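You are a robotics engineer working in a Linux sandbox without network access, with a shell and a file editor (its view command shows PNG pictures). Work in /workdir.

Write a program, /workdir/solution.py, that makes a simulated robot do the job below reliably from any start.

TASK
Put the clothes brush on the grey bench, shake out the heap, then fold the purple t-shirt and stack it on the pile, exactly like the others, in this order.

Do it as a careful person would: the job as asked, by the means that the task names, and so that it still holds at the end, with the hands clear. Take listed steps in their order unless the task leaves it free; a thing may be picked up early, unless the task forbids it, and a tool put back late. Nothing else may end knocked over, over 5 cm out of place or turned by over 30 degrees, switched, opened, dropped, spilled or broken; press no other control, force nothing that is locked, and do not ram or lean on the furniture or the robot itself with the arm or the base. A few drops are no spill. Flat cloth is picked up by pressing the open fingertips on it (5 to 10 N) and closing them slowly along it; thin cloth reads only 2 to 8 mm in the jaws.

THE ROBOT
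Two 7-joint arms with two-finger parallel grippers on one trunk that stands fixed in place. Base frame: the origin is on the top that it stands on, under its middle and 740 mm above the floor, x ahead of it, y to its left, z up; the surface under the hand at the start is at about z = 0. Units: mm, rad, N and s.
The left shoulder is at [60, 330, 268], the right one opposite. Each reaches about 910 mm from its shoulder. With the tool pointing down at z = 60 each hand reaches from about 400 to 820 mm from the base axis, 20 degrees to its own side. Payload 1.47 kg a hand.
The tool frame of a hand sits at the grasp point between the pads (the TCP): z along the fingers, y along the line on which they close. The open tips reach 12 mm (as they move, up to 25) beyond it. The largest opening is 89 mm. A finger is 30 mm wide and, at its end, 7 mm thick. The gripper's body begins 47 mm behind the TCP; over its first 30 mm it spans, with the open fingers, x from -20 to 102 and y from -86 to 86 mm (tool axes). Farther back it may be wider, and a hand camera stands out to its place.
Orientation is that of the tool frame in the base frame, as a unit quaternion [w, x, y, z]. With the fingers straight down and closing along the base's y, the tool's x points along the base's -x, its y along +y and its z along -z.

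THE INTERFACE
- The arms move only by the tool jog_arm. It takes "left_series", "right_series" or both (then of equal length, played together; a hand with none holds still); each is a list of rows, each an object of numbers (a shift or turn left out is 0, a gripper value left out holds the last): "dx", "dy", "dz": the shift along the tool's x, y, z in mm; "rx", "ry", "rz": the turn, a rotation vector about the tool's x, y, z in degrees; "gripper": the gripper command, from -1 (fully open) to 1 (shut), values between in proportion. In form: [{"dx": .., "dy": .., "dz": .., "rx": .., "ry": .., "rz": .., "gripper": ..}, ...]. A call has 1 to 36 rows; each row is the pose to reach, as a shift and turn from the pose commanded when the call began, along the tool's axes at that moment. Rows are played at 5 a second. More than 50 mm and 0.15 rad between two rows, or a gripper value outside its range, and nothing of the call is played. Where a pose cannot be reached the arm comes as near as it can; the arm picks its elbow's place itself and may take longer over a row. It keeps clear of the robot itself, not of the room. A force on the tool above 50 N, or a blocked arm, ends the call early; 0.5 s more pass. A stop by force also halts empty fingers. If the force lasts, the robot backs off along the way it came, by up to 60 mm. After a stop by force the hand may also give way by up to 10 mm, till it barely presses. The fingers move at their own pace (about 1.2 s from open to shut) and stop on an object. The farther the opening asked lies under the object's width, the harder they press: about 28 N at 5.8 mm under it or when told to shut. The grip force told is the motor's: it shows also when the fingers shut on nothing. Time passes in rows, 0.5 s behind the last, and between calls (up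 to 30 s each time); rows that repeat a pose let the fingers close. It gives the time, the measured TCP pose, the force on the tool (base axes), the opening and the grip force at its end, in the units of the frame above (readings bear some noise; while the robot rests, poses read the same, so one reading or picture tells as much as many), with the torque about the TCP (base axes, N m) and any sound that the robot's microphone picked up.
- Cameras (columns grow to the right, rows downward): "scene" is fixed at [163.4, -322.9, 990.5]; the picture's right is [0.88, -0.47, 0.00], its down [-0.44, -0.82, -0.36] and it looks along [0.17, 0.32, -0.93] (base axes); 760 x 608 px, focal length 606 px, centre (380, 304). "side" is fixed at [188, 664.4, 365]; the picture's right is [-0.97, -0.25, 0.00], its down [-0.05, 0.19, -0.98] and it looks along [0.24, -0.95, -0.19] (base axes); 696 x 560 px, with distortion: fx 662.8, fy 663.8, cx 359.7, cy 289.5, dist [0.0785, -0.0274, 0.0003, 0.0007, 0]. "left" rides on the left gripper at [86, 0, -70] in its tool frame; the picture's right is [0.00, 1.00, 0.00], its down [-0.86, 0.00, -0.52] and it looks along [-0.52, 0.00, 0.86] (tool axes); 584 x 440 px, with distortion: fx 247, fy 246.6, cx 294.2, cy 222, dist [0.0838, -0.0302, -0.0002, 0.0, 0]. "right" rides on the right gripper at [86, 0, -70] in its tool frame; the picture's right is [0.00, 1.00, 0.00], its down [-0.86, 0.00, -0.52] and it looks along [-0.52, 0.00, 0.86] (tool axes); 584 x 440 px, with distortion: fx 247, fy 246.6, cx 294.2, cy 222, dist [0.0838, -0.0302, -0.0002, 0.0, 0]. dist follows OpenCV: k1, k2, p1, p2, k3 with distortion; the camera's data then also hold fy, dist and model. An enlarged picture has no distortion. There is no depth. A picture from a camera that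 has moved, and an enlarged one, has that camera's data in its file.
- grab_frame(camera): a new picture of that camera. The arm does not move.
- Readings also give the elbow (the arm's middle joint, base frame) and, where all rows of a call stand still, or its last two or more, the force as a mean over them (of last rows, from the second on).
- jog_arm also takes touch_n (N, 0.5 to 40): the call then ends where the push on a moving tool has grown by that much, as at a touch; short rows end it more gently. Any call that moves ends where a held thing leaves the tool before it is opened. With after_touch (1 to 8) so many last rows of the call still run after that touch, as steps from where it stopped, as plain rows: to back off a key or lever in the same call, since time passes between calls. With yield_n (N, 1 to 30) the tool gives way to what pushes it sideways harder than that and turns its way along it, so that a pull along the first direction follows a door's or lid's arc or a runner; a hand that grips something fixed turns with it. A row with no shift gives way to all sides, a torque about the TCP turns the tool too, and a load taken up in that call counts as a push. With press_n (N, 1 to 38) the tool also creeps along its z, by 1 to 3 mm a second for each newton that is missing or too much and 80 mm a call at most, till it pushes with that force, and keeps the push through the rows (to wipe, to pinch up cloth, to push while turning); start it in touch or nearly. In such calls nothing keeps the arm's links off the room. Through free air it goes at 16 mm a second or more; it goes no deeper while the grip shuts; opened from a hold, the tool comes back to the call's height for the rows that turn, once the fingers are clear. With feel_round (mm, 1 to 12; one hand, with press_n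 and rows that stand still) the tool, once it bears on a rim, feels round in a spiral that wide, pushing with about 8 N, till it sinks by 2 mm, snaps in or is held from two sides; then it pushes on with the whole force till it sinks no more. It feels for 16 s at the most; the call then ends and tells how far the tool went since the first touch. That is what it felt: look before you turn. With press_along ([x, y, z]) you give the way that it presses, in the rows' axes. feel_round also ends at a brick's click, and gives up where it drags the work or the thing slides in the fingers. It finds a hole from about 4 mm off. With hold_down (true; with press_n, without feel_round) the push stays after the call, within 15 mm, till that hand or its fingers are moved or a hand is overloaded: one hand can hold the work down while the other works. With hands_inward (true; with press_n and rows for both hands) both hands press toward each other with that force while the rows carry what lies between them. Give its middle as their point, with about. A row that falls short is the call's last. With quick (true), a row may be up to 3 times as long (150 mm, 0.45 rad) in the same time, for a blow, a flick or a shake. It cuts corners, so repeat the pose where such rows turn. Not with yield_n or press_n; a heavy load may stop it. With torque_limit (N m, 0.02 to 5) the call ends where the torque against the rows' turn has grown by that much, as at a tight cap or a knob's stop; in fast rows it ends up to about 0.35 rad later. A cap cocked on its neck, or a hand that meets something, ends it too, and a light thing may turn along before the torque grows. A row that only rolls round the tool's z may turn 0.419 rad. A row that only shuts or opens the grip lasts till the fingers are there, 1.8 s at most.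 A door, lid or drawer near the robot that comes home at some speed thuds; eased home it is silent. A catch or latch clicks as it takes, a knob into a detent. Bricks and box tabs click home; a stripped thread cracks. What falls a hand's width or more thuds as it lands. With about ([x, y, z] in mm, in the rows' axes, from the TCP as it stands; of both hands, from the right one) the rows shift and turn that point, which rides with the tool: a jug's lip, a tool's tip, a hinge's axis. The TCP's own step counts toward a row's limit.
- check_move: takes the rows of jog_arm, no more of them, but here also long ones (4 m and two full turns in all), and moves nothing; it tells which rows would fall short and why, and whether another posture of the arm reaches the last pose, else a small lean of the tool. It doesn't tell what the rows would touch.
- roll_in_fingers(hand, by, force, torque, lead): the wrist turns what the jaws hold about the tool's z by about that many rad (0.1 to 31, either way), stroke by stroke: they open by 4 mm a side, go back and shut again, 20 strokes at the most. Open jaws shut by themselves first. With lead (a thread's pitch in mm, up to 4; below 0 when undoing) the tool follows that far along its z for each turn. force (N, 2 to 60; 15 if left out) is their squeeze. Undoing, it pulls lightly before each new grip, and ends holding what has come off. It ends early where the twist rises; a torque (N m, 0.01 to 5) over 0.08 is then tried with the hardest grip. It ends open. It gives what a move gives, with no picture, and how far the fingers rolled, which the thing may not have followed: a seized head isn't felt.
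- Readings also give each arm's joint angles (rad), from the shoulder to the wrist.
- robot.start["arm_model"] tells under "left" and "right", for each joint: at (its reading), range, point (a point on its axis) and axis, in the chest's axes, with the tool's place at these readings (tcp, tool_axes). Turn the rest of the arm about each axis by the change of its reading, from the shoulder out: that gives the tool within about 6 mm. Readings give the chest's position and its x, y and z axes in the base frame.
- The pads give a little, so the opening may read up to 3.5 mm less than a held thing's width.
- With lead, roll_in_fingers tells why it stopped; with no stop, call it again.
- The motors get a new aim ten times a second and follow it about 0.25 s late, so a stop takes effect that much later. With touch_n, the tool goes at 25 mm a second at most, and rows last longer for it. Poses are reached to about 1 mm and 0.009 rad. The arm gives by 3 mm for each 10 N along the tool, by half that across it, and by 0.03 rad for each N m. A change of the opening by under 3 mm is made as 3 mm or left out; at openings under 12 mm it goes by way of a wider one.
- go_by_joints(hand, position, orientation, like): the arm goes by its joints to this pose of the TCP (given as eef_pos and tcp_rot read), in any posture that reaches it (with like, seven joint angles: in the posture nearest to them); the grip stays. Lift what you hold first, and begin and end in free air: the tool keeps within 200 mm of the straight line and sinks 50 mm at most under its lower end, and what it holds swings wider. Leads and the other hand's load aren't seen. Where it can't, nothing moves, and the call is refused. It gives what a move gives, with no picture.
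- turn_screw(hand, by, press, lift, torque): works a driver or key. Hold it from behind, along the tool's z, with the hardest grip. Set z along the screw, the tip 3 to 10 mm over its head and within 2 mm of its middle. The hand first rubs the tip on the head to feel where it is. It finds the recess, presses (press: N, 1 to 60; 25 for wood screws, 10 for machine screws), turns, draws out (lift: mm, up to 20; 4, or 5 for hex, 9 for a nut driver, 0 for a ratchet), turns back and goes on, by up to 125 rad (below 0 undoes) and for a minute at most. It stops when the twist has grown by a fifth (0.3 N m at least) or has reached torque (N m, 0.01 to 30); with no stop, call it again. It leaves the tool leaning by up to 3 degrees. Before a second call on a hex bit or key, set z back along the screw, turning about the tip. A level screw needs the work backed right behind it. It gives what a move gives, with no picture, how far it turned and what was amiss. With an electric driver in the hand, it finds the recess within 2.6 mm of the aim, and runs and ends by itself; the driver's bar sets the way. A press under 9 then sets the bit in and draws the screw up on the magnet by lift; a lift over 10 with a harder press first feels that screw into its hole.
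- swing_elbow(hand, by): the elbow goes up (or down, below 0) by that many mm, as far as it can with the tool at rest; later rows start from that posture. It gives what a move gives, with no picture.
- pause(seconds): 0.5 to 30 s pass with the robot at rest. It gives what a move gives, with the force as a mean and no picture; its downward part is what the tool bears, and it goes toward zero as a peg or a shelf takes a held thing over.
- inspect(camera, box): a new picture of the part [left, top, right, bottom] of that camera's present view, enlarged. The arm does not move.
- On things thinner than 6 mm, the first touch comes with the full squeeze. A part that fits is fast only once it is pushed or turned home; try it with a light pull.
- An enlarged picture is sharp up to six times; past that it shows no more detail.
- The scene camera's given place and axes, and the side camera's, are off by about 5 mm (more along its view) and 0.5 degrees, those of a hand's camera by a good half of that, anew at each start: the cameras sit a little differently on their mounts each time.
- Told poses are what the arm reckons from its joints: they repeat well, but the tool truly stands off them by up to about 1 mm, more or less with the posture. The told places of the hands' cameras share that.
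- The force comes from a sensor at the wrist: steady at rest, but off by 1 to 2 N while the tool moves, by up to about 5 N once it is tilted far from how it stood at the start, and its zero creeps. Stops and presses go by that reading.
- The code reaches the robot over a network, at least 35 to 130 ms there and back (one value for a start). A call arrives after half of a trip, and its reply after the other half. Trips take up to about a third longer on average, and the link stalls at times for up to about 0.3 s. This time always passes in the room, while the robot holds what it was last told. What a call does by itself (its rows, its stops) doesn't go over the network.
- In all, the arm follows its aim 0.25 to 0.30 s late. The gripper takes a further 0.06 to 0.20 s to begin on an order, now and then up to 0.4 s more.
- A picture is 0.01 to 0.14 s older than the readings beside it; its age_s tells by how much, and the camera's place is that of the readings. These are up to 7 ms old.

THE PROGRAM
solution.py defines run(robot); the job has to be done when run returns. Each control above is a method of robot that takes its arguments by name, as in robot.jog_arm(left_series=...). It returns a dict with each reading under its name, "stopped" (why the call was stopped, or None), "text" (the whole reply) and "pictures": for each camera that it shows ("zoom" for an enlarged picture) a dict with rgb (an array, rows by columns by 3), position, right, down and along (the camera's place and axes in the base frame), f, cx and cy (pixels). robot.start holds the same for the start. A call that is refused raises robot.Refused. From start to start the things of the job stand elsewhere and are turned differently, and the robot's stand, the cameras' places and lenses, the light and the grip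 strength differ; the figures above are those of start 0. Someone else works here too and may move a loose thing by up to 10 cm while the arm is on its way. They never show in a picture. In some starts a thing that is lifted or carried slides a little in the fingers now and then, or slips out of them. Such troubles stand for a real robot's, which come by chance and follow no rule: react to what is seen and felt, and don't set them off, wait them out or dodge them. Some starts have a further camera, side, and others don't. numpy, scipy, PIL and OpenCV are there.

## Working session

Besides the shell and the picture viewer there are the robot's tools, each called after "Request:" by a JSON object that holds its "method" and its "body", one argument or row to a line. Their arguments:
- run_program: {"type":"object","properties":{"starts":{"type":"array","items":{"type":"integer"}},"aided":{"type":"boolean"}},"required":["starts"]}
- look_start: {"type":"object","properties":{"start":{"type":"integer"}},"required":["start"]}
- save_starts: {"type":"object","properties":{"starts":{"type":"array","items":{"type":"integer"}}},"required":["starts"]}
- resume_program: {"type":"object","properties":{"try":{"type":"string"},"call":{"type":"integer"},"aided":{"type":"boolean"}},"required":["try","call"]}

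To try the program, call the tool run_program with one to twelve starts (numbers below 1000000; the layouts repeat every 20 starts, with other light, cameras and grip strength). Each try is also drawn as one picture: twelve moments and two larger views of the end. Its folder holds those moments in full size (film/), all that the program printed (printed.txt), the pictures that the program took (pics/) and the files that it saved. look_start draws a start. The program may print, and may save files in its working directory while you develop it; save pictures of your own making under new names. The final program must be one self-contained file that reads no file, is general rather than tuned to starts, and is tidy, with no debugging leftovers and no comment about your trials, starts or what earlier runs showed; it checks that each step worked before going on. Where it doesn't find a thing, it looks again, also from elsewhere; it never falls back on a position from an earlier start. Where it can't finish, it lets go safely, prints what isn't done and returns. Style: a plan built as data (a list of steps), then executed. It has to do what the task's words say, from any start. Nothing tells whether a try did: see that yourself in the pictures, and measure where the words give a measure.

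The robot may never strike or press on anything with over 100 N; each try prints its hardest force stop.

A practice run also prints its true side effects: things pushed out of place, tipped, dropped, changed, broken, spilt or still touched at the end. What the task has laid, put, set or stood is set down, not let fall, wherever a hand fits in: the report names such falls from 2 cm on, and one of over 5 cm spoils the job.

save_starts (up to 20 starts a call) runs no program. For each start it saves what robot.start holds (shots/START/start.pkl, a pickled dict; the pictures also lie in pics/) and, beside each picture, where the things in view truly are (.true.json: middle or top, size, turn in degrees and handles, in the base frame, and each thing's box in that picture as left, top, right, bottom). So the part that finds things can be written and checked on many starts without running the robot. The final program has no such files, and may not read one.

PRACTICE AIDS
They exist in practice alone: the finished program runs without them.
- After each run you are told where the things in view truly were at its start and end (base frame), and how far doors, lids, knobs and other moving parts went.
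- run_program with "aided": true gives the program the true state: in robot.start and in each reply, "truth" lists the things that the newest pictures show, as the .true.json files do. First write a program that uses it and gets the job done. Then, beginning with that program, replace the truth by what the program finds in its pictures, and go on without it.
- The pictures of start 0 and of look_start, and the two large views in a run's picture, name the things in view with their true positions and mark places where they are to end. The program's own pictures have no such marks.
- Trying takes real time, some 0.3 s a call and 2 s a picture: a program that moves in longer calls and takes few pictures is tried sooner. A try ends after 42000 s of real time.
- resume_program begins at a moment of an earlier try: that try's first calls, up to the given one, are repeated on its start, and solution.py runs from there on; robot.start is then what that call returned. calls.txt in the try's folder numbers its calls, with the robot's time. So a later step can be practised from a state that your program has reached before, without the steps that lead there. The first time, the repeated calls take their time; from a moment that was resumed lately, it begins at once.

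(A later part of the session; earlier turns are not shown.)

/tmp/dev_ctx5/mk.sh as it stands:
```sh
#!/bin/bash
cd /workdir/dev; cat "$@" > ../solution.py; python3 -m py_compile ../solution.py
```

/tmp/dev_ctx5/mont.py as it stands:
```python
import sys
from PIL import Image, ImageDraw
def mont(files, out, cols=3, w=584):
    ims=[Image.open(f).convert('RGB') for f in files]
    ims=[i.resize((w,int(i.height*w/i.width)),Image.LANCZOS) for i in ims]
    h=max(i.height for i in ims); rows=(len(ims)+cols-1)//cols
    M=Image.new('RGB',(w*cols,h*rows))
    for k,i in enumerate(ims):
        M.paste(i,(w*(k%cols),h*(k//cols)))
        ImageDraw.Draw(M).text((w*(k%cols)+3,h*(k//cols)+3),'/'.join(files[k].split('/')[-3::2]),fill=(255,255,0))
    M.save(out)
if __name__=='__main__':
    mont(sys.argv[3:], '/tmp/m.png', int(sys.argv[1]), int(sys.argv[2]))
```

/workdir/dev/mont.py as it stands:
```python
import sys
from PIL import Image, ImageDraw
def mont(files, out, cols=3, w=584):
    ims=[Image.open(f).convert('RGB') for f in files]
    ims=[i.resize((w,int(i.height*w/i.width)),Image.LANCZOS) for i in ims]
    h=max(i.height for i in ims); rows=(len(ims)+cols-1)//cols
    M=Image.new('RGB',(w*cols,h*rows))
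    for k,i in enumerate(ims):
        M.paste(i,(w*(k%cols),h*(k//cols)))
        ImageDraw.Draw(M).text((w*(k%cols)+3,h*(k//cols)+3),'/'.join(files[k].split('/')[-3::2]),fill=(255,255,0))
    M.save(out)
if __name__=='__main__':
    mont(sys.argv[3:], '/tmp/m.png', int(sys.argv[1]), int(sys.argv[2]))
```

View /tmp/m.png

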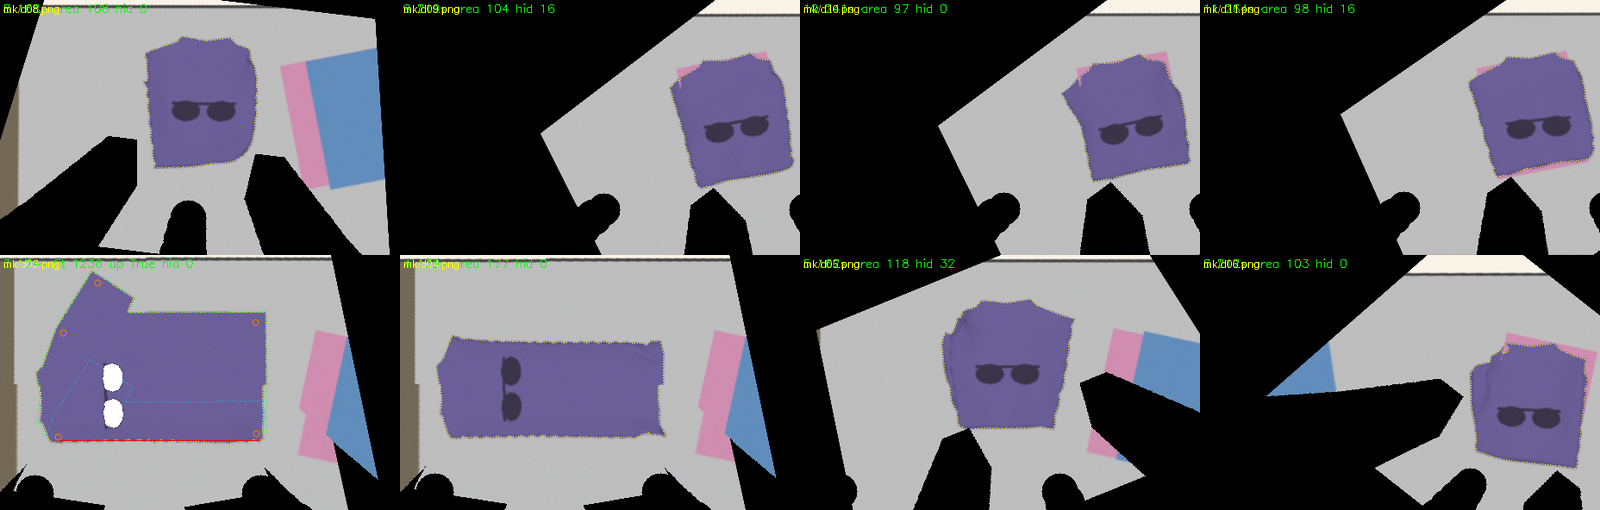

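```bash
cd /workdir; bash dev/mk.sh p1.py p2.py p3.py p4.py dbg.py; (nohup sim/par.sh "until=1 lim=300" 0 1 2 3 4 5 6 7 8 9 10 11 12 13 14 15 16 17 18 19 > /tmp/bg1.txt 2>&1 &)
```

```text
(no output)
```

Request:
{"method": "run_program", "body": {
  "starts": [0,1,2,3,4,6,7,8,9,13,18,19]
}}

```text
start 0: the program ran to its end; ended at 506 s after 225 calls; force stops 0; side effects: none; picture: runs/010_start0/film.png
truly, at the start (base frame, mm): clothes brush middle [345.0, -422.0, 59.0], turned -9.0 degrees; grey bench top [345.0, -253.0, 0.0], turned -90.0 degrees; purple t-shirt middle [337.0, -20.0, 44.0], its own corners (two of the hem, then the upper outer ends) [[243.0, -28.0, 3.0], [347.0, -2.0, 2.0], [256.0, -145.0, 12.0], [268.0, 39.0, 1.0]], the middle of its top edge [446.0, -52.0, 4.0], 12% lying open; laundry tray middle [478.0, 282.0, 25.0], turned -161.0 degrees; folded pink t-shirt middle [363.0, -523.0, 34.0], turned -92.0 degrees; folded grey t-shirt middle [379.0, -522.0, 14.0], turned -95.0 degrees; shirt board middle [369.0, -519.0, 3.0], turned -93.0 degrees
truly, at the end (base frame, mm): grey bench top [345.0, -253.0, 0.0], turned -90.0 degrees; purple t-shirt middle [380.0, 24.0, 8.0], its own corners (two of the hem, then the upper outer ends) [[241.0, -345.0, 5.0], [503.0, -312.0, 6.0], [634.0, 180.0, 15.0], [430.0, 163.0, 9.0]], the middle of its top edge [322.0, 330.0, 2.0], 66% lying open
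done: look over the bench
done: put the brush on the bench
done: make room
done: shake out the heap
could not spread the shirt: no two corners of the shirt can be made out
done: shake out the heap
done: spread the shirt
could not fold the first side: the shirt does not lie spread
done: spread the shirt
could not fold the first side: the shirt does not lie spread
done: spread the shirt
could not fold the first side: the shirt does not lie spread
not done: fold the first side, fold the second side, fold the hem under, put the tray back, stack the shirt on the pile, clear the hands

start 1: the program ran to its end; ended at 425 s after 184 calls; force stops 0; side effects: none; picture: runs/010_start1/film.png
truly, at the start (base frame, mm): clothes brush middle [396.0, -383.0, 59.0], turned -11.0 degrees; grey bench top [345.0, -253.0, 0.0], turned -90.0 degrees; purple t-shirt middle [353.0, -65.0, 44.0], its own corners (two of the hem, then the upper outer ends) [[447.0, -58.0, 3.0], [343.0, -84.0, 2.0], [434.0, 59.0, 12.0], [422.0, -125.0, 1.0]], the middle of its top edge [244.0, -34.0, 4.0], 12% lying open; laundry tray middle [401.0, 203.0, 25.0], turned 177.0 degrees; folded pink t-shirt middle [409.0, -484.0, 34.0], turned -94.0 degrees; folded grey t-shirt middle [426.0, -486.0, 14.0], turned -97.0 degrees; shirt board middle [416.0, -480.0, 3.0], turned -95.0 degrees
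truly, at the end (base frame, mm): grey bench top [345.0, -253.0, 0.0], turned -90.0 degrees; purple t-shirt middle [345.0, -185.0, 31.0], its own corners (two of the hem, then the upper outer ends) [[330.0, -115.0, 2.0], [256.0, -371.0, 56.0], [363.0, -329.0, 31.0], [358.0, -125.0, 1.0]], the middle of its top edge [362.0, -326.0, 7.0], 17% lying open; folded pink t-shirt middle [410.0, -484.0, 34.0], turned -94.0 degrees; folded grey t-shirt middle [426.0, -486.0, 14.0], turned -97.0 degrees; shirt board middle [416.0, -480.0, 3.0], turned -95.0 degrees; laundry tray middle [398.0, 204.0, 25.0], turned 177.0 degrees
done: look over the bench
done: put the brush on the bench
done: make room
done: shake out the heap
done: spread the shirt
could not fold the first side: a hand did not get to its place
done: spread the shirt
could not fold the first side: the shirt does not lie spread
done: spread the shirt
done: fold the first side
done: fold the second side
done: fold the hem under
done: put the tray back
could not stack the shirt on the pile: a hand did not get to its place
not done: stack the shirt on the pile, clear the hands

start 2: the program ran to its end; ended at 373 s after 160 calls; force stops 0; side effects: none; picture: runs/010_start2/film.png
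truly, at the start (base frame, mm): clothes brush middle [362.0, -379.0, 59.0], turned 10.0 degrees; grey bench top [345.0, -203.0, 0.0], turned -90.0 degrees; purple t-shirt middle [353.0, -15.0, 44.0], its own corners (two of the hem, then the upper outer ends) [[447.0, -8.0, 3.0], [343.0, -34.0, 2.0], [434.0, 109.0, 12.0], [422.0, -75.0, 1.0]], the middle of its top edge [244.0, 16.0, 4.0], 12% lying open; laundry tray middle [402.0, 306.0, 25.0], turned -153.0 degrees; folded pink t-shirt middle [412.0, -468.0, 34.0], turned -73.0 degrees; folded grey t-shirt middle [423.0, -459.0, 14.0], turned -76.0 degrees; shirt board middle [417.0, -462.0, 3.0], turned -74.0 degrees
truly, at the end (base frame, mm): clothes brush middle [598.0, -674.0, 15.0], turned 0.0 degrees; grey bench top [345.0, -203.0, 0.0], turned -90.0 degrees; purple t-shirt middle [408.0, -465.0, 52.0], its own corners (two of the hem, then the upper outer ends) [[423.0, -285.0, 10.0], [523.0, -550.0, 46.0], [609.0, -555.0, 29.0], [467.0, -302.0, 40.0]], the middle of its top edge [591.0, -412.0, 46.0], 36% lying open; folded pink t-shirt middle [412.0, -468.0, 34.0], turned -73.0 degrees; folded grey t-shirt middle [423.0, -459.0, 14.0], turned -76.0 degrees; shirt board middle [417.0, -462.0, 3.0], turned -74.0 degrees
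done: look over the bench
could not put the brush on the bench: the fingers did not close on the thing
done: put the brush on the bench
done: make room
done: shake out the heap
done: spread the shirt
done: fold the first side
done: fold the second side
done: fold the hem under
done: put the tray back
could not stack the shirt on the pile: a hand did not get to its place
not done: stack the shirt on the pile, clear the hands

start 3: the program ran to its end; ended at 485 s after 227 calls; force stops 0; side effects: none; picture: runs/010_start3/film.png
truly, at the start (base frame, mm): clothes brush middle [324.0, -326.0, 59.0], turned -2.0 degrees; grey bench top [295.0, -153.0, 0.0], turned -90.0 degrees; purple t-shirt middle [302.0, 59.0, 54.0], its own corners (two of the hem, then the upper outer ends) [[384.0, 20.0, 2.0], [360.0, 38.0, 2.0], [390.0, 107.0, 26.0], [379.0, 100.0, 1.0]], the middle of its top edge [273.0, 68.0, 87.0], 10% lying open; laundry tray middle [343.0, 330.0, 25.0], turned 168.0 degrees; folded pink t-shirt middle [354.0, -423.0, 34.0], turned -85.0 degrees; folded grey t-shirt middle [369.0, -413.0, 14.0], turned -88.0 degrees; shirt board middle [360.0, -419.0, 3.0], turned -86.0 degrees
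truly, at the end (base frame, mm): grey bench top [295.0, -153.0, 0.0], turned -90.0 degrees; purple t-shirt middle [451.0, 109.0, 8.0], its own corners (two of the hem, then the upper outer ends) [[345.0, -239.0, 2.0], [589.0, -235.0, 2.0], [438.0, 260.0, 9.0], [311.0, 244.0, 1.0]], the middle of its top edge [484.0, 425.0, 2.0], 65% lying open
done: look over the bench
done: put the brush on the bench
done: make room
done: shake out the heap
could not spread the shirt: no two corners of the shirt can be made out
done: shake out the heap
done: spread the shirt
could not fold the first side: the shirt does not lie spread
done: spread the shirt
could not fold the first side: the shirt does not lie spread
done: spread the shirt
could not fold the first side: the shirt does not lie spread
not done: fold the first side, fold the second side, fold the hem under, put the tray back, stack the shirt on the pile, clear the hands

start 4: the program ran to its end; ended at 134 s after 69 calls; force stops 1, the hardest at 64 N; side effects: pressed on wallx- with the arm or base; picture: runs/010_start4/film.png
truly, at the start (base frame, mm): clothes brush middle [336.0, 6.0, 59.0], turned 4.0 degrees; grey bench top [295.0, 147.0, 0.0], turned -90.0 degrees; purple t-shirt middle [287.0, 356.0, 54.0], its own corners (two of the hem, then the upper outer ends) [[205.0, 394.0, 2.0], [230.0, 377.0, 2.0], [199.0, 307.0, 26.0], [211.0, 314.0, 1.0]], the middle of its top edge [317.0, 346.0, 87.0], 10% lying open; folded pink t-shirt middle [376.0, -88.0, 34.0], turned -79.0 degrees; laundry tray middle [181.0, 650.0, 25.0], turned -156.0 degrees; folded grey t-shirt middle [389.0, -74.0, 14.0], turned -81.0 degrees; shirt board middle [382.0, -83.0, 3.0], turned -80.0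 degrees
truly, at the end (base frame, mm): clothes brush middle [505.0, -307.0, 15.0], turned 0.0 degrees; grey bench top [295.0, 147.0, 0.0], turned -90.0 degrees; purple t-shirt middle [287.0, 356.0, 54.0], its own corners (two of the hem, then the upper outer ends) [[205.0, 394.0, 2.0], [230.0, 377.0, 2.0], [199.0, 307.0, 26.0], [211.0, 314.0, 1.0]], the middle of its top edge [317.0, 346.0, 87.0], 10% lying open; laundry tray middle [395.0, -99.0, 69.0], turned -169.0 degrees; folded pink t-shirt middle [376.0, -88.0, 34.0], turned -79.0 degrees; folded grey t-shirt middle [389.0, -74.0, 14.0], turned -81.0 degrees; shirt board middle [382.0, -83.0, 3.0], turned -80.0 degrees; orange cloth middle [307.0, -427.0, 20.0], its own corners [[250.0, -377.0, 1.0], [216.0, -442.0, 8.0], [403.0, -458.0, 1.0], [355.0, -335.0, 1.0]], 23% lying open
done: look over the bench
done: put the brush on the bench
done: make room
could not shake out the heap: the fingers caught no cloth
could not shake out the heap: the fingers caught no cloth
could not shake out the heap: the arm was stopped: stopped in row 7 (right hand): the arm was blocked (forearm on something outside); the commanded pose is now the measured one
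could not shake out the heap: the arm was stopped: stopped in row 7 (right hand): the force on the tool passed its limit at 64 N (the readings are from after the stop); the commanded pose is now the measured one
not done: shake out the heap, spread the shirt, fold the first side, fold the second side, fold the hem under, put the tray back, stack the shirt on the pile, clear the hands

start 6: the program ran to its end; ended at 529 s after 250 calls; force stops 0; side effects: tee is still touched; picture: runs/010_start6/film.png
truly, at the start (base frame, mm): clothes brush middle [322.0, -316.0, 59.0], turned 8.0 degrees; grey bench top [295.0, -153.0, 0.0], turned -90.0 degrees; purple t-shirt middle [303.0, 34.0, 44.0], its own corners (two of the hem, then the upper outer ends) [[397.0, 42.0, 3.0], [293.0, 16.0, 2.0], [384.0, 159.0, 12.0], [372.0, -25.0, 1.0]], the middle of its top edge [194.0, 66.0, 4.0], 12% lying open; folded pink t-shirt middle [368.0, -406.0, 34.0], turned -75.0 degrees; folded grey t-shirt middle [380.0, -396.0, 14.0], turned -78.0 degrees; shirt board middle [373.0, -401.0, 3.0], turned -76.0 degrees; laundry tray middle [443.0, 338.0, 25.0], turned 171.0 degrees
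truly, at the end (base frame, mm): clothes brush middle [523.0, -625.0, 15.0], turned 0.0 degrees; grey bench top [295.0, -153.0, 0.0], turned -90.0 degrees; purple t-shirt middle [356.0, -413.0, 55.0], its own corners (two of the hem, then the upper outer ends) [[438.0, -282.0, 47.0], [505.0, -507.0, 56.0], [475.0, -456.0, 62.0], [450.0, -302.0, 47.0]], the middle of its top edge [543.0, -393.0, 46.0], 34% lying open; orange cloth middle [307.0, -727.0, 20.0], its own corners [[250.0, -677.0, 1.0], [216.0, -742.0, 8.0], [403.0, -758.0, 1.0], [355.0, -635.0, 1.0]], 23% lying open; folded pink t-shirt middle [368.0, -406.0, 34.0], turned -75.0 degrees; folded grey t-shirt middle [380.0, -396.0, 14.0], turned -78.0 degrees; shirt board middle [373.0, -401.0, 3.0], turned -76.0 degrees
done: look over the bench
done: put the brush on the bench
done: make room
done: shake out the heap
done: spread the shirt
could not fold the first side: the first side does not fold
done: spread the shirt
done: fold the first side
done: fold the second side
done: fold the hem under
done: put the tray back
could not stack the shirt on the pile: a hand did not get to its place
not done: stack the shirt on the pile, clear the hands

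start 7: the program crashed; ended at 515 s after 240 calls; force stops 0; side effects: tee is still touched; picture: runs/010_start7/film.png
truly, at the start (base frame, mm): clothes brush middle [337.0, -364.0, 59.0], turned -15.0 degrees; grey bench top [245.0, -203.0, 0.0], turned -90.0 degrees; purple t-shirt middle [252.0, 9.0, 54.0], its own corners (two of the hem, then the upper outer ends) [[335.0, -30.0, 2.0], [310.0, -12.0, 2.0], [340.0, 57.0, 26.0], [329.0, 50.0, 1.0]], the middle of its top edge [223.0, 18.0, 87.0], 10% lying open; laundry tray middle [372.0, 302.0, 25.0], turned 164.0 degrees; folded pink t-shirt middle [345.0, -465.0, 34.0], turned -98.0 degrees; folded grey t-shirt middle [361.0, -466.0, 14.0], turned -100.0 degrees
truly, at the end (base frame, mm): clothes brush middle [507.0, -733.0, 15.0], turned 0.0 degrees; grey bench top [245.0, -203.0, 0.0], turned -90.0 degrees; purple t-shirt middle [368.0, 96.0, 9.0], its own corners (two of the hem, then the upper outer ends) [[284.0, -235.0, 5.0], [479.0, -240.0, 2.0], [352.0, 286.0, 6.0], [431.0, 256.0, 1.0]], the middle of its top edge [348.0, 386.0, 2.0], 50% lying open
done: look over the bench
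done: put the brush on the bench
done: make room
done: shake out the heap
done: spread the shirt
could not fold the first side: the shirt does not lie spread
done: spread the shirt
could not fold the first side: the first side does not fold
done: spread the shirt
done: fold the first side
done: fold the second side
could not fold the hem under: the fingers caught no cloth
Traceback (most recent call last):
  File "solution.py", line 1239, in run
    step.action(job)
    ~~~~~~~~~~~^^^^^
  File "solution.py", line 1321, in new
    try: return old(job)
                ~~~^^^^^
  File "solution.py", line 1152, in fold_across
    self.pinch(spots, top=12)
    ~~~~~~~~~~^^^^^^^^^^^^^^^
  File "solution.py", line 1309, in new
    r = old(self, *a, **k)
  File "solution.py", line 923, in pinch
    raise Trouble("the fingers caught no cloth")
<run_path>.Trouble: the fingers caught no cloth

During handling of the above exception, another exception occurred:

Traceback (most recent call last):
  File "solution.py", line 1349, in run
    try: _run(robot)
         ~~~~^^^^^^^
  File "solution.py", line 1246, in run
    job.let_go()
    ~~~~~~~~~~^^
  File "solution.py", line 1202, in let_go
    self.arms.move({hand: [{"opening": 60}, {}, {"z": 220}]}, speed=STEADY)
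    ~~~~~~~~~~~~~~^^^^^^^^^^^^^^^^^^^^^^^^^^^^^^^^^^^^^^^^^^^^^^^^^^^^^^^^^
  File "solution.py", line 206, in move
    return self.play(legs, **options)
           ~~~~~~~~~^^^^^^^^^^^^^^^^^
  File "solution.py", line 291, in play
    raise Trouble("a hand did not get to its place")
<run_path>.Trouble: a hand did not get to its place

start 8: the program ran to its end; ended at 812 s after 403 calls; force stops 1, the hardest at 74 N; side effects: none; picture: runs/010_start8/film.png
truly, at the start (base frame, mm): clothes brush middle [381.0, -162.0, 59.0], turned 3.0 degrees; grey bench top [345.0, -3.0, 0.0], turned -90.0 degrees; purple t-shirt middle [336.0, 230.0, 44.0], its own corners (two of the hem, then the upper outer ends) [[243.0, 222.0, 3.0], [347.0, 248.0, 2.0], [256.0, 105.0, 12.0], [268.0, 289.0, 1.0]], the middle of its top edge [446.0, 198.0, 4.0], 12% lying open; folded pink t-shirt middle [420.0, -256.0, 34.0], turned -80.0 degrees; folded grey t-shirt middle [433.0, -241.0, 14.0], turned -83.0 degrees; shirt board middle [426.0, -251.0, 3.0], turned -81.0 degrees; laundry tray middle [259.0, 565.0, 25.0], turned 176.0 degrees
truly, at the end (base frame, mm): clothes brush middle [550.0, -479.0, 15.0], turned 0.0 degrees; grey bench top [345.0, -3.0, 0.0], turned -90.0 degrees; purple t-shirt middle [597.0, 231.0, 14.0], its own corners (two of the hem, then the upper outer ends) [[350.0, 104.0, 2.0], [695.0, 118.0, 11.0], [636.0, 527.0, 7.0], [589.0, 62.0, 36.0]], the middle of its top edge [620.0, 284.0, 20.0], 34% lying open
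done: look over the bench
done: put the brush on the bench
could not make room: the arm was stopped: stopped in row 14 (left hand): the force on the tool passed its limit at 74 N (the readings are from after the stop); the commanded pose is now the measured one
done: make room
done: shake out the heap
done: spread the shirt
done: fold the first side
done: fold the second side
could not fold the hem under: a hand did not get to its place
could not shake out the heap: row 1 steps farther than a row can; nothing moved
done: shake out the heap
done: spread the shirt
done: fold the first side
done: fold the second side
could not fold the hem under: a hand did not get to its place
done: shake out the heap
could not spread the shirt: no two corners of the shirt can be made out
done: shake out the heap
could not spread the shirt: no two corners of the shirt can be made out
could not shake out the heap: the fingers caught no cloth
could not shake out the heap: what was held slipped out of the fingers
could not shake out the heap: a hand did not get to its place
not done: shake out the heap, spread the shirt, fold the first side, fold the second side, fold the hem under, put the tray back, stack the shirt on the pile, clear the hands

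start 9: the program ran to its end; ended at 107 s after 64 calls; force stops 2, the hardest at 70 N; side effects: none; picture: runs/010_start9/film.png
truly, at the start (base frame, mm): clothes brush middle [310.0, 10.0, 59.0], turned -9.0 degrees; grey bench top [295.0, 147.0, 0.0], turned -90.0 degrees; purple t-shirt middle [303.0, 358.0, 54.0], its own corners (two of the hem, then the upper outer ends) [[384.0, 320.0, 2.0], [360.0, 338.0, 2.0], [391.0, 407.0, 26.0], [379.0, 400.0, 1.0]], the middle of its top edge [273.0, 368.0, 88.0], 10% lying open; folded pink t-shirt middle [328.0, -90.0, 34.0], turned -92.0 degrees; folded grey t-shirt middle [345.0, -89.0, 14.0], turned -94.0 degrees; shirt board middle [335.0, -87.0, 3.0], turned -93.0 degrees; laundry tray middle [194.0, 644.0, 25.0], turned -177.0 degrees
truly, at the end (base frame, mm): clothes brush middle [551.0, -323.0, 15.0], turned 45.0 degrees; grey bench top [295.0, 147.0, 0.0], turned -90.0 degrees; purple t-shirt middle [292.0, 366.0, 32.0], its own corners (two of the hem, then the upper outer ends) [[385.0, 320.0, 2.0], [360.0, 336.0, 2.0], [390.0, 410.0, 28.0], [381.0, 399.0, 1.0]], the middle of its top edge [247.0, 409.0, 30.0], 12% lying open; orange cloth middle [306.0, -427.0, 20.0], its own corners [[250.0, -377.0, 1.0], [215.0, -442.0, 8.0], [403.0, -459.0, 1.0], [354.0, -335.0, 1.0]], 23% lying open; laundry tray middle [228.0, 498.0, 53.0], turned 174.0 degrees; folded pink t-shirt middle [328.0, -90.0, 34.0], turned -92.0 degrees; folded grey t-shirt middle [345.0, -89.0, 14.0], turned -94.0 degrees; shirt board middle [335.0, -87.0, 3.0], turned -93.0 degrees
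done: look over the bench
done: put the brush on the bench
could not make room: the arm was stopped: stopped in row 15 (left hand): the force on the tool passed its limit at 60 N (the readings are from after the stop); the commanded pose is now the measured one
could not make room: the arm was stopped: stopped in row 12 (left hand): the force on the tool passed its limit at 70 N (the readings are from after the stop); the commanded pose is now the measured one
could not make room: the tray is not in sight
could not make room: the tray is not in sight
not done: make room, shake out the heap, spread the shirt, fold the first side, fold the second side, fold the hem under, put the tray back, stack the shirt on the pile, clear the hands

start 13: the program ran to its end; ended at 731 s after 341 calls; force stops 0; side effects: tee is still touched; picture: runs/010_start13/film.png
truly, at the start (base frame, mm): clothes brush middle [331.0, -261.0, 59.0], turned 12.0 degrees; grey bench top [345.0, -103.0, 0.0], turned -90.0 degrees; purple t-shirt middle [353.0, 85.0, 44.0], its own corners (two of the hem, then the upper outer ends) [[447.0, 92.0, 3.0], [343.0, 66.0, 2.0], [434.0, 209.0, 12.0], [422.0, 25.0, 1.0]], the middle of its top edge [244.0, 116.0, 4.0], 12% lying open; folded pink t-shirt middle [384.0, -348.0, 34.0], turned -71.0 degrees; folded grey t-shirt middle [395.0, -342.0, 14.0], turned -73.0 degrees; laundry tray middle [367.0, 392.0, 25.0], turned -169.0 degrees; shirt board middle [389.0, -342.0, 3.0], turned -72.0 degrees
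truly, at the end (base frame, mm): clothes brush middle [580.0, -548.0, 15.0], turned 0.0 degrees; grey bench top [345.0, -103.0, 0.0], turned -90.0 degrees; purple t-shirt middle [282.0, 220.0, 377.0], its own corners (two of the hem, then the upper outer ends) [[294.0, 582.0, 335.0], [270.0, 424.0, 447.0], [261.0, -82.0, 568.0], [299.0, 251.0, 8.0]], the middle of its top edge [291.0, -37.0, 237.0], 11% lying open
done: look over the bench
done: put the brush on the bench
done: make room
done: shake out the heap
could not spread the shirt: no two corners of the shirt can be made out
done: shake out the heap
done: spread the shirt
done: fold the first side
done: fold the second side
could not fold the hem under: a hand did not get to its place
done: shake out the heap
done: spread the shirt
done: fold the first side
done: fold the second side
could not fold the hem under: a hand did not get to its place
done: shake out the heap
limit

start 18: the program crashed; ended at 330 s after 147 calls; force stops 1, the hardest at 54 N; side effects: none; picture: runs/010_start18/film.png
truly, at the start (base frame, mm): clothes brush middle [363.0, -345.0, 59.0], turned -10.0 degrees; grey bench top [295.0, -203.0, 0.0], turned -90.0 degrees; purple t-shirt middle [302.0, 9.0, 54.0], its own corners (two of the hem, then the upper outer ends) [[384.0, -30.0, 2.0], [360.0, -12.0, 2.0], [390.0, 57.0, 26.0], [379.0, 50.0, 1.0]], the middle of its top edge [273.0, 18.0, 87.0], 10% lying open; laundry tray middle [437.0, 322.0, 25.0], turned -172.0 degrees; folded pink t-shirt middle [380.0, -445.0, 34.0], turned -92.0 degrees; folded grey t-shirt middle [397.0, -445.0, 14.0], turned -95.0 degrees; shirt board middle [387.0, -441.0, 3.0], turned -94.0 degrees
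truly, at the end (base frame, mm): clothes brush middle [550.0, -690.0, 15.0], turned 0.0 degrees; grey bench top [295.0, -203.0, 0.0], turned -90.0 degrees; purple t-shirt middle [355.0, 44.0, 22.0], its own corners (two of the hem, then the upper outer ends) [[327.0, -58.0, 9.0], [464.0, -117.0, 2.0], [336.0, 141.0, 3.0], [379.0, 105.0, 1.0]], the middle of its top edge [318.0, 229.0, 2.0], 27% lying open
 N (the readings are from after the stop) (hand on the other arm); the commanded pose is now the measured one
Traceback (most recent call last):
  File "solution.py", line 1239, in run
    step.action(job)
    ~~~~~~~~~~~^^^^^
  File "solution.py", line 1321, in new
    try: return old(job)
                ~~~^^^^^
  File "solution.py", line 1153, in fold_across
    self.lay_packet(end, heading, self.arms.bar()[4] + heading - strip.angle, 0.0)
    ~~~~~~~~~~~~~~~^^^^^^^^^^^^^^^^^^^^^^^^^^^^^^^^^^^^^^^^^^^^^^^^^^^^^^^^^^^^^^^
  File "solution.py", line 1309, in new
    r = old(self, *a, **k)
  File "solution.py", line 1166, in lay_packet
    self.arms.carry([{"z": self.packet_floor + 60}, {"z": max(floor, self.packet_floor) + hang + 35},
    ~~~~~~~~~~~~~~~^^^^^^^^^^^^^^^^^^^^^^^^^^^^^^^^^^^^^^^^^^^^^^^^^^^^^^^^^^^^^^^^^^^^^^^^^^^^^^^^^^
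  File "solution.py", line 227, in carry
    return self.play(legs, **options)
           ~~~~~~~~~^^^^^^^^^^^^^^^^^
  File "solution.py", line 289, in play
    raise Trouble(f"the arm was stopped: {why}")
<run_path>.Trouble: the arm was stopped: stopped in row 7 (left hand): the force on the tool passed its limit at 54 N (the readings are from after the stop) (hand on the other arm); the commanded pose is now the measured one

During handling of the above exception, another exception occurred:

Traceback (most recent call last):
  File "solution.py", line 1349, in run
    try: _run(robot)
         ~~~~^^^^^^^
  File "solution.py", line 1246, in run
    job.let_go()
    ~~~~~~~~~~^^
  File "solution.py", line 1202, in let_go
    self.arms.move({hand: [{"opening": 60}, {}, {"z": 220}]}, speed=STEADY)
    ~~~~~~~~~~~~~~^^^^^^^^^^^^^^^^^^^^^^^^^^^^^^^^^^^^^^^^^^^^^^^^^^^^^^^^^
  File "solution.py", line 206, in move
    return self.play(legs, **options)
           ~~~~~~~~~^^^^^^^^^^^^^^^^^
  File "solution.py", line 289, in play
    raise Trouble(f"the arm was stopped: {why}")
<run_path>.Trouble: the arm was stopped: stopped in row 10 (left hand): the arm was blocked (hand on the other arm); the commanded pose is now the measured one

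start 19: the program ran to its end; ended at 428 s after 180 calls; force stops 0; side effects: none; picture: runs/010_start19/film.png
truly, at the start (base frame, mm): clothes brush middle [350.0, -455.0, 59.0], turned -19.0 degrees; grey bench top [345.0, -303.0, 0.0], turned -90.0 degrees; purple t-shirt middle [338.0, -94.0, 54.0], its own corners (two of the hem, then the upper outer ends) [[256.0, -56.0, 2.0], [280.0, -73.0, 2.0], [250.0, -143.0, 26.0], [261.0, -136.0, 1.0]], the middle of its top edge [367.0, -104.0, 87.0], 10% lying open; folded pink t-shirt middle [351.0, -557.0, 34.0], turned -102.0 degrees; folded grey t-shirt middle [366.0, -553.0, 14.0], turned -105.0 degrees; shirt board middle [358.0, -554.0, 3.0], turned -103.0 degrees; laundry tray middle [423.0, 168.0, 25.0], turned -171.0 degrees
truly, at the end (base frame, mm): grey bench top [345.0, -303.0, 0.0], turned -90.0 degrees; purple t-shirt middle [339.0, -539.0, 57.0], its own corners (two of the hem, then the upper outer ends) [[463.0, -466.0, 52.0], [412.0, -639.0, 50.0], [427.0, -627.0, 48.0], [442.0, -489.0, 61.0]], the middle of its top edge [537.0, -584.0, 45.0], 33% lying open; folded pink t-shirt middle [351.0, -557.0, 34.0], turned -102.0 degrees; shirt board middle [358.0, -554.0, 3.0], turned -103.0 degrees
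done: look over the bench
done: put the brush on the bench
done: make room
done: shake out the heap
done: spread the shirt
done: fold the first side
done: fold the second side
done: fold the hem under
done: put the tray back
could not stack the shirt on the pile: a hand did not get to its place
not done: stack the shirt on the pile, clear the hands
```

```bash
cd /workdir; cat /tmp/bg1.txt | cut -c1-30,60-260 | grep -v "limit$" | sed 's/edges.*awake/awake/' | head -50; for s in 0 1 2 3 6 7 8 13 18 19; do echo "--- $s"; grep -h "=====\|check_shape.*\(24, 22\|45, 25\)" runs/010_start$s/log.txt | sed 's/check_shape (Shirt, //; s/, (366.0.*//; s/, (660.*//' | cut -c1-90 | tail -n +4 | awk '{printf "%s; ", $0} END {print ""}' | sed 's/===== //g; s/ the / /g; s/real //g'; done
```

```text
0 FAIL awake 240s t 413 pics 42 147s {'pull left': (-17, 271, 'spread the shirt'), 'pull right': (-17, 271, 'spread the shirt')}
    could not spread the shirt can be made out
    could not spread the shirt can be made out
    could not spread the shirt can be made out
    not done: spread the shirthe second side, fold the hem under, put the tray back, stack the shirt on the pile, clear the hands
1 FAIL awake 190s t 346 pics 34 117s {'shelf right': (-1, 158, 'spread the shirt'), 'shelf left': (-4, 203, 'spread the shirt')}
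    could not spread the shirtlie flat
    could not spread the shirt can be made out
    could not spread the shirt can be made out
    not done: spread the shirthe second side, fold the hem under, put the tray back, stack the shirt on the pile, clear the hands
2 FAIL awake 165s t 309 pics 32 98s {'shelf left': (0, 228, 'spread the shirt'), 'shelf right': (-2, 296, 'spread the shirt')}
    could not spread the shirt can be made out
    could not spread the shirt can be made out
    could not spread the shirt can be made out
    not done: spread the shirthe second side, fold the hem under, put the tray back, stack the shirt on the pile, clear the hands
3 FAIL awake 261s t 426 pics 43 156s {}
    could not spread the shirt can be made out
    could not spread the shirt can be made out
    could not spread the shirt can be made out
    not done: spread the shirthe second side, fold the hem under, put the tray back, stack the shirt on the pile, clear the hands
4 FAIL awake 178s t 346 pics 52 103s {}
    could not shake out the he of reach
    could not spread the shirt can be made out
    could not spread the shirt can be made out
    could not spread the shirt can be made out
    not done: spread the shirthe second side, fold the hem under, put the tray back, stack the shirt on the pile, clear the hands
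5 FAIL awake 179s t 283 pics 40 111s {'base right': (-33, 265, 'shake out the heap')}
    could not spread the shirt can be made out
    could not spread the shirt can be made out
    could not spread the shirt can be made out
    not done: spread the shirthe second side, fold the hem under, put the tray back, stack the shirt on the pile, clear the hands
6 FAIL awake 131s t 261 pics 28 80s {}
    could not spread the shirt can be made out
    could not spread the shirt can be made out
    could not spread the shirt can be made out
    not done: spread the shirthe second side, fold the hem under, put the tray back, stack the shirt on the pile, clear the hands
7 FAIL awake 64s t 161 pics 16 37s {'shelf left': (-2, 143, 'spread the shirt')}
8 FAIL awake 61s t 158 pics 18 39s {}
9 FAIL awake 303s t 460 pics 62 179s {'pull left': (-26, 326, 'spread the shirt'), 'pull right': (-26, 326, 'spread the shirt')}
    could not spread the shirt can be made out
    could not spread the shirt can be made out
    could not shake out the heoose
10 FAIL awake 206s t 331 pics 34 114s {}
    could not spread the shirt can be made out
    could not spread the shirt can be made out
    could not spread the shirt can be made out
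    not done: spread the shirthe second side, fold the hem under, put the tray back, stack the shirt on the pile, clear the hands
11 FAIL awake 269s t 472 pics 69 154s {}
    could not spread the shirt can be made out
    could not spread the shirt can be made out
--- 0
  72.0 shake out heap 2 min;  154.9 spread shirt 31 min;  193.3 shake out heap 41 min;  279.2 spread shirt 63 min;  314.4 fold first side 72 min;  340.2 spread shirt 78 min;  374.5 fold first side 86 min;  402.8 spread shirt 92 min;  469.4 fold first side 105 min; 
--- 1
  66.8 shake out heap 3 min;  147.7 spread shirt 33 min;  185.0 fold first side 42 min;  214.4 spread shirt 50 min;  217.4 fold first side 50 min;  245.6 spread shirt 57 min;  281.0 fold first side 67 min;  309.2 fold second side 74 min;  328.6 > Box([367.6, 31.1], (683.3, 285.4), 90.9);  328.6 fold hem under 78 min;  358.9 > Box([443.0, -121.6], (374.3, 317.9), 1.9);  358.9 put tray back 86 min;  386.8 stack shirt on pile 87 min; 
--- 2
  43.7 make room 1 min;   73.2 shake out heap 2 min;  162.9 spread shirt 32 min;  198.5 fold first side 41 min;  226.4 fold second side 47 min;  248.3 > Box([356.2, 95.4], (677.9, 287.7), 90.8);  248.3 fold hem under 53 min;  274.2 > Box([445.4, -81.4], (386.5, 359.7), -2.5);  274.2 put tray back 60 min;  304.4 stack shirt on pile 60 min;  340.7 > Box([414.5, -476.3], (376.6, 372.9), 11.7);  369.5 > Box([404.1, -458.8], (374.9, 392.9), 16.9); 
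--- 3
  70.1 shake out heap 2 min;  153.4 spread shirt 34 min;  156.2 shake out heap 34 min;  213.9 spread shirt 50 min;  250.3 fold first side 59 min;  314.7 spread shirt 75 min;  354.2 fold first side 82 min;  385.4 spread shirt 89 min;  423.4 fold first side 96 min; 
--- 6
  61.8 shake out heap 1 min;  149.7 spread shirt 32 min;  179.2 fold first side 39 min;  299.2 spread shirt 67 min;  338.4 fold first side 76 min;  430.6 fold second side 96 min;  449.2 > Box([447.4, 146.4], (681.0, 290.6), 88.4);  449.2 fold hem under 100 min;  478.6 > Box([407.7, -6.2], (365.0, 357.9), 3.2);  478.6 put tray back 106 min;  508.8 stack shirt on pile 107 min; 
--- 7
  69.7 shake out heap 2 min;  155.9 spread shirt 34 min;  191.8 fold first side 42 min;  248.1 spread shirt 56 min;  251.3 fold first side 56 min;  363.0 spread shirt 83 min;  365.5 fold first side 83 min;  477.6 fold second side 106 min;  496.3 > Box([364.7, 72.9], (676.4, 289.1), 89.8);  496.3 fold hem under 111 min; 
--- 8
  64.6 make room 1 min;   89.4 shake out heap 2 min;  184.4 spread shirt 33 min;  222.5 fold first side 43 min;  254.4 fold second side 50 min;  281.3 > Box([332.5, 289.0], (681.9, 277.3), 91.6);  281.3 fold hem under 55 min;  284.4 shake out heap 55 min;  305.8 shake out heap 59 min;  396.3 spread shirt 81 min;  439.9 fold first side 90 min;  506.5 fold second side 103 min;  532.5 > Box([336.4, 283.8], (681.0, 294.6), 90.5);  532.5 fold hem under 107 min;  536.1 shake out heap 107 min;  595.5 spread shirt 121 min;  631.3 shake out heap 127 min;  690.5 spread shirt 139 min;  726.2 shake out heap 145 min;  764.1 shake out heap 148 min;  807.3 shake out heap 151 min; 
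--- 13
  65.5 shake out heap 2 min;  151.9 spread shirt 31 min;  277.7 shake out heap 65 min;  335.8 spread shirt 81 min;  371.4 fold first side 92 min;  440.4 fold second side 104 min;  463.0 > Box([332.4, 222.0], (677.2, 283.4), 92.9);  463.0 fold hem under 108 min;  467.2 shake out heap 108 min;  523.7 spread shirt 121 min;  565.0 fold first side 129 min;  620.8 fold second side 138 min;  646.5 > Box([326.4, 219.2], (681.5, 282.5), -90.0);  646.5 fold hem under 142 min;  650.8 shake out heap 142 min;  706.5 spread shirt 152 min; 
--- 18
  50.3 make room 1 min;   77.8 make room 2 min;  109.8 shake out heap 2 min;  192.0 spread shirt 33 min;  223.2 fold first side 40 min;  287.0 fold second side 56 min;  305.6 > Box([362.0, 73.2], (674.1, 293.2), 90.6);  305.6 fold hem under 60 min; 
--- 19
  71.0 shake out heap 2 min;  149.8 spread shirt 33 min;  251.8 fold first side 59 min;  308.3 fold second side 74 min;  330.6 > Box([364.2, -1.0], (665.4, 290.6), 93.0);  330.6 fold hem under 79 min;  357.3 > Box([453.4, -179.4], (379.0, 351.8), -1.8);  357.3 put tray back 86 min;  388.0 stack shirt on pile 86 min;  423.8 > Box([357.0, -543.3], (379.6, 325.4), -9.8); 
```

```bash
cd /workdir; python3 dev/mont.py 4 440 runs/010_start19/d*.png
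```

```text
(no output)
```

View /tmp/m.png

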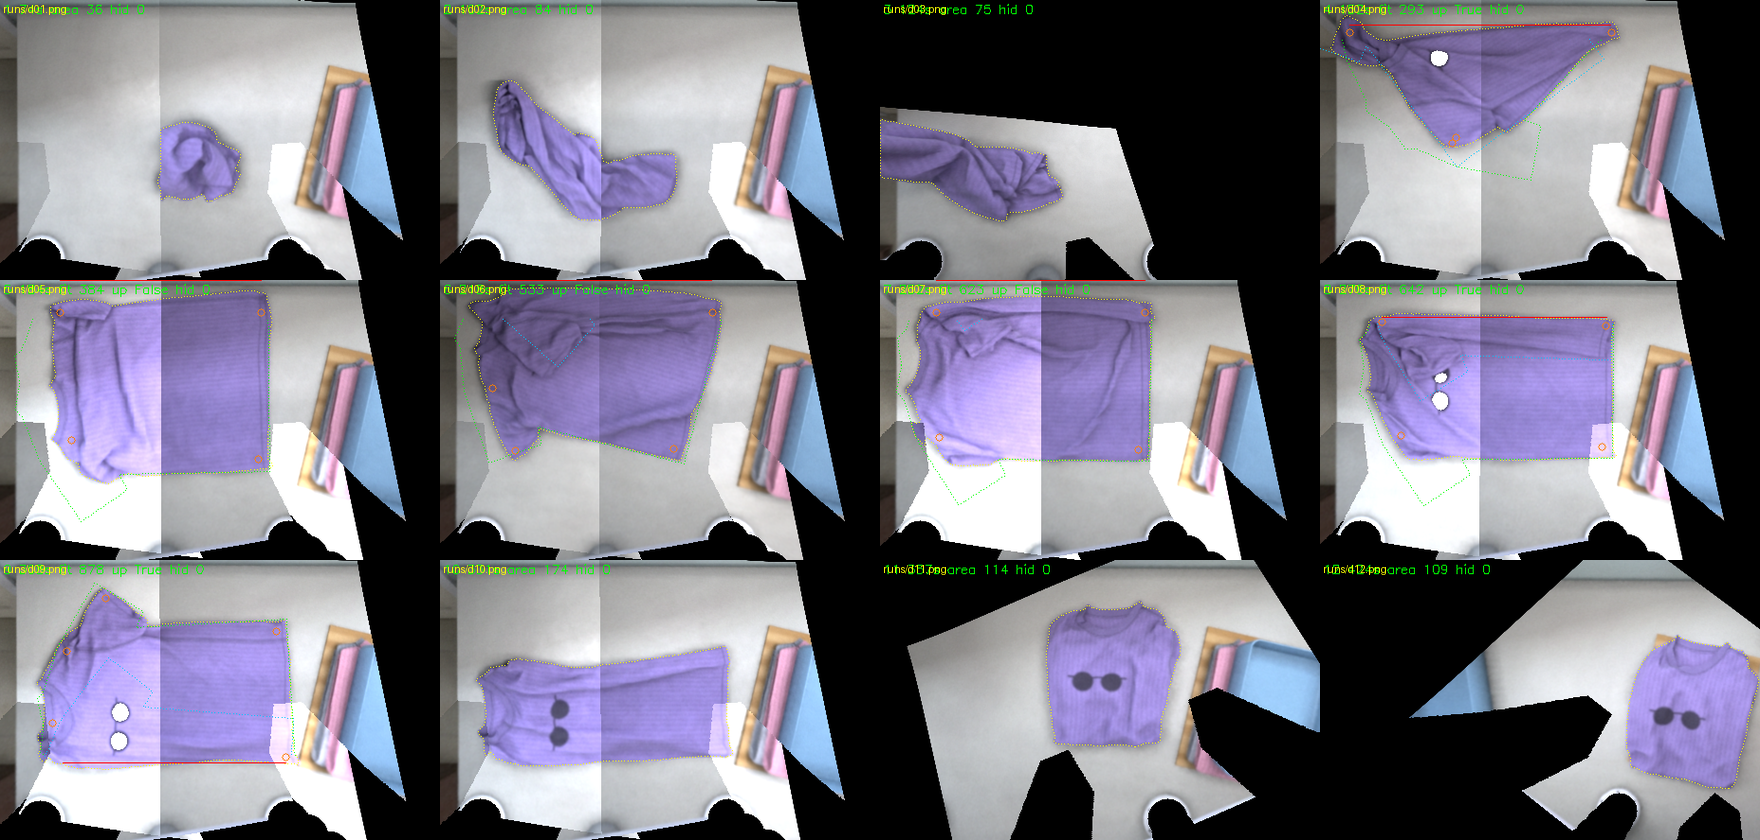

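```bash
cd /workdir; python3 dev/mont.py 5 360 runs/010_start1/d*.png runs/010_start2/d*.png
```

```text
(no output)
```

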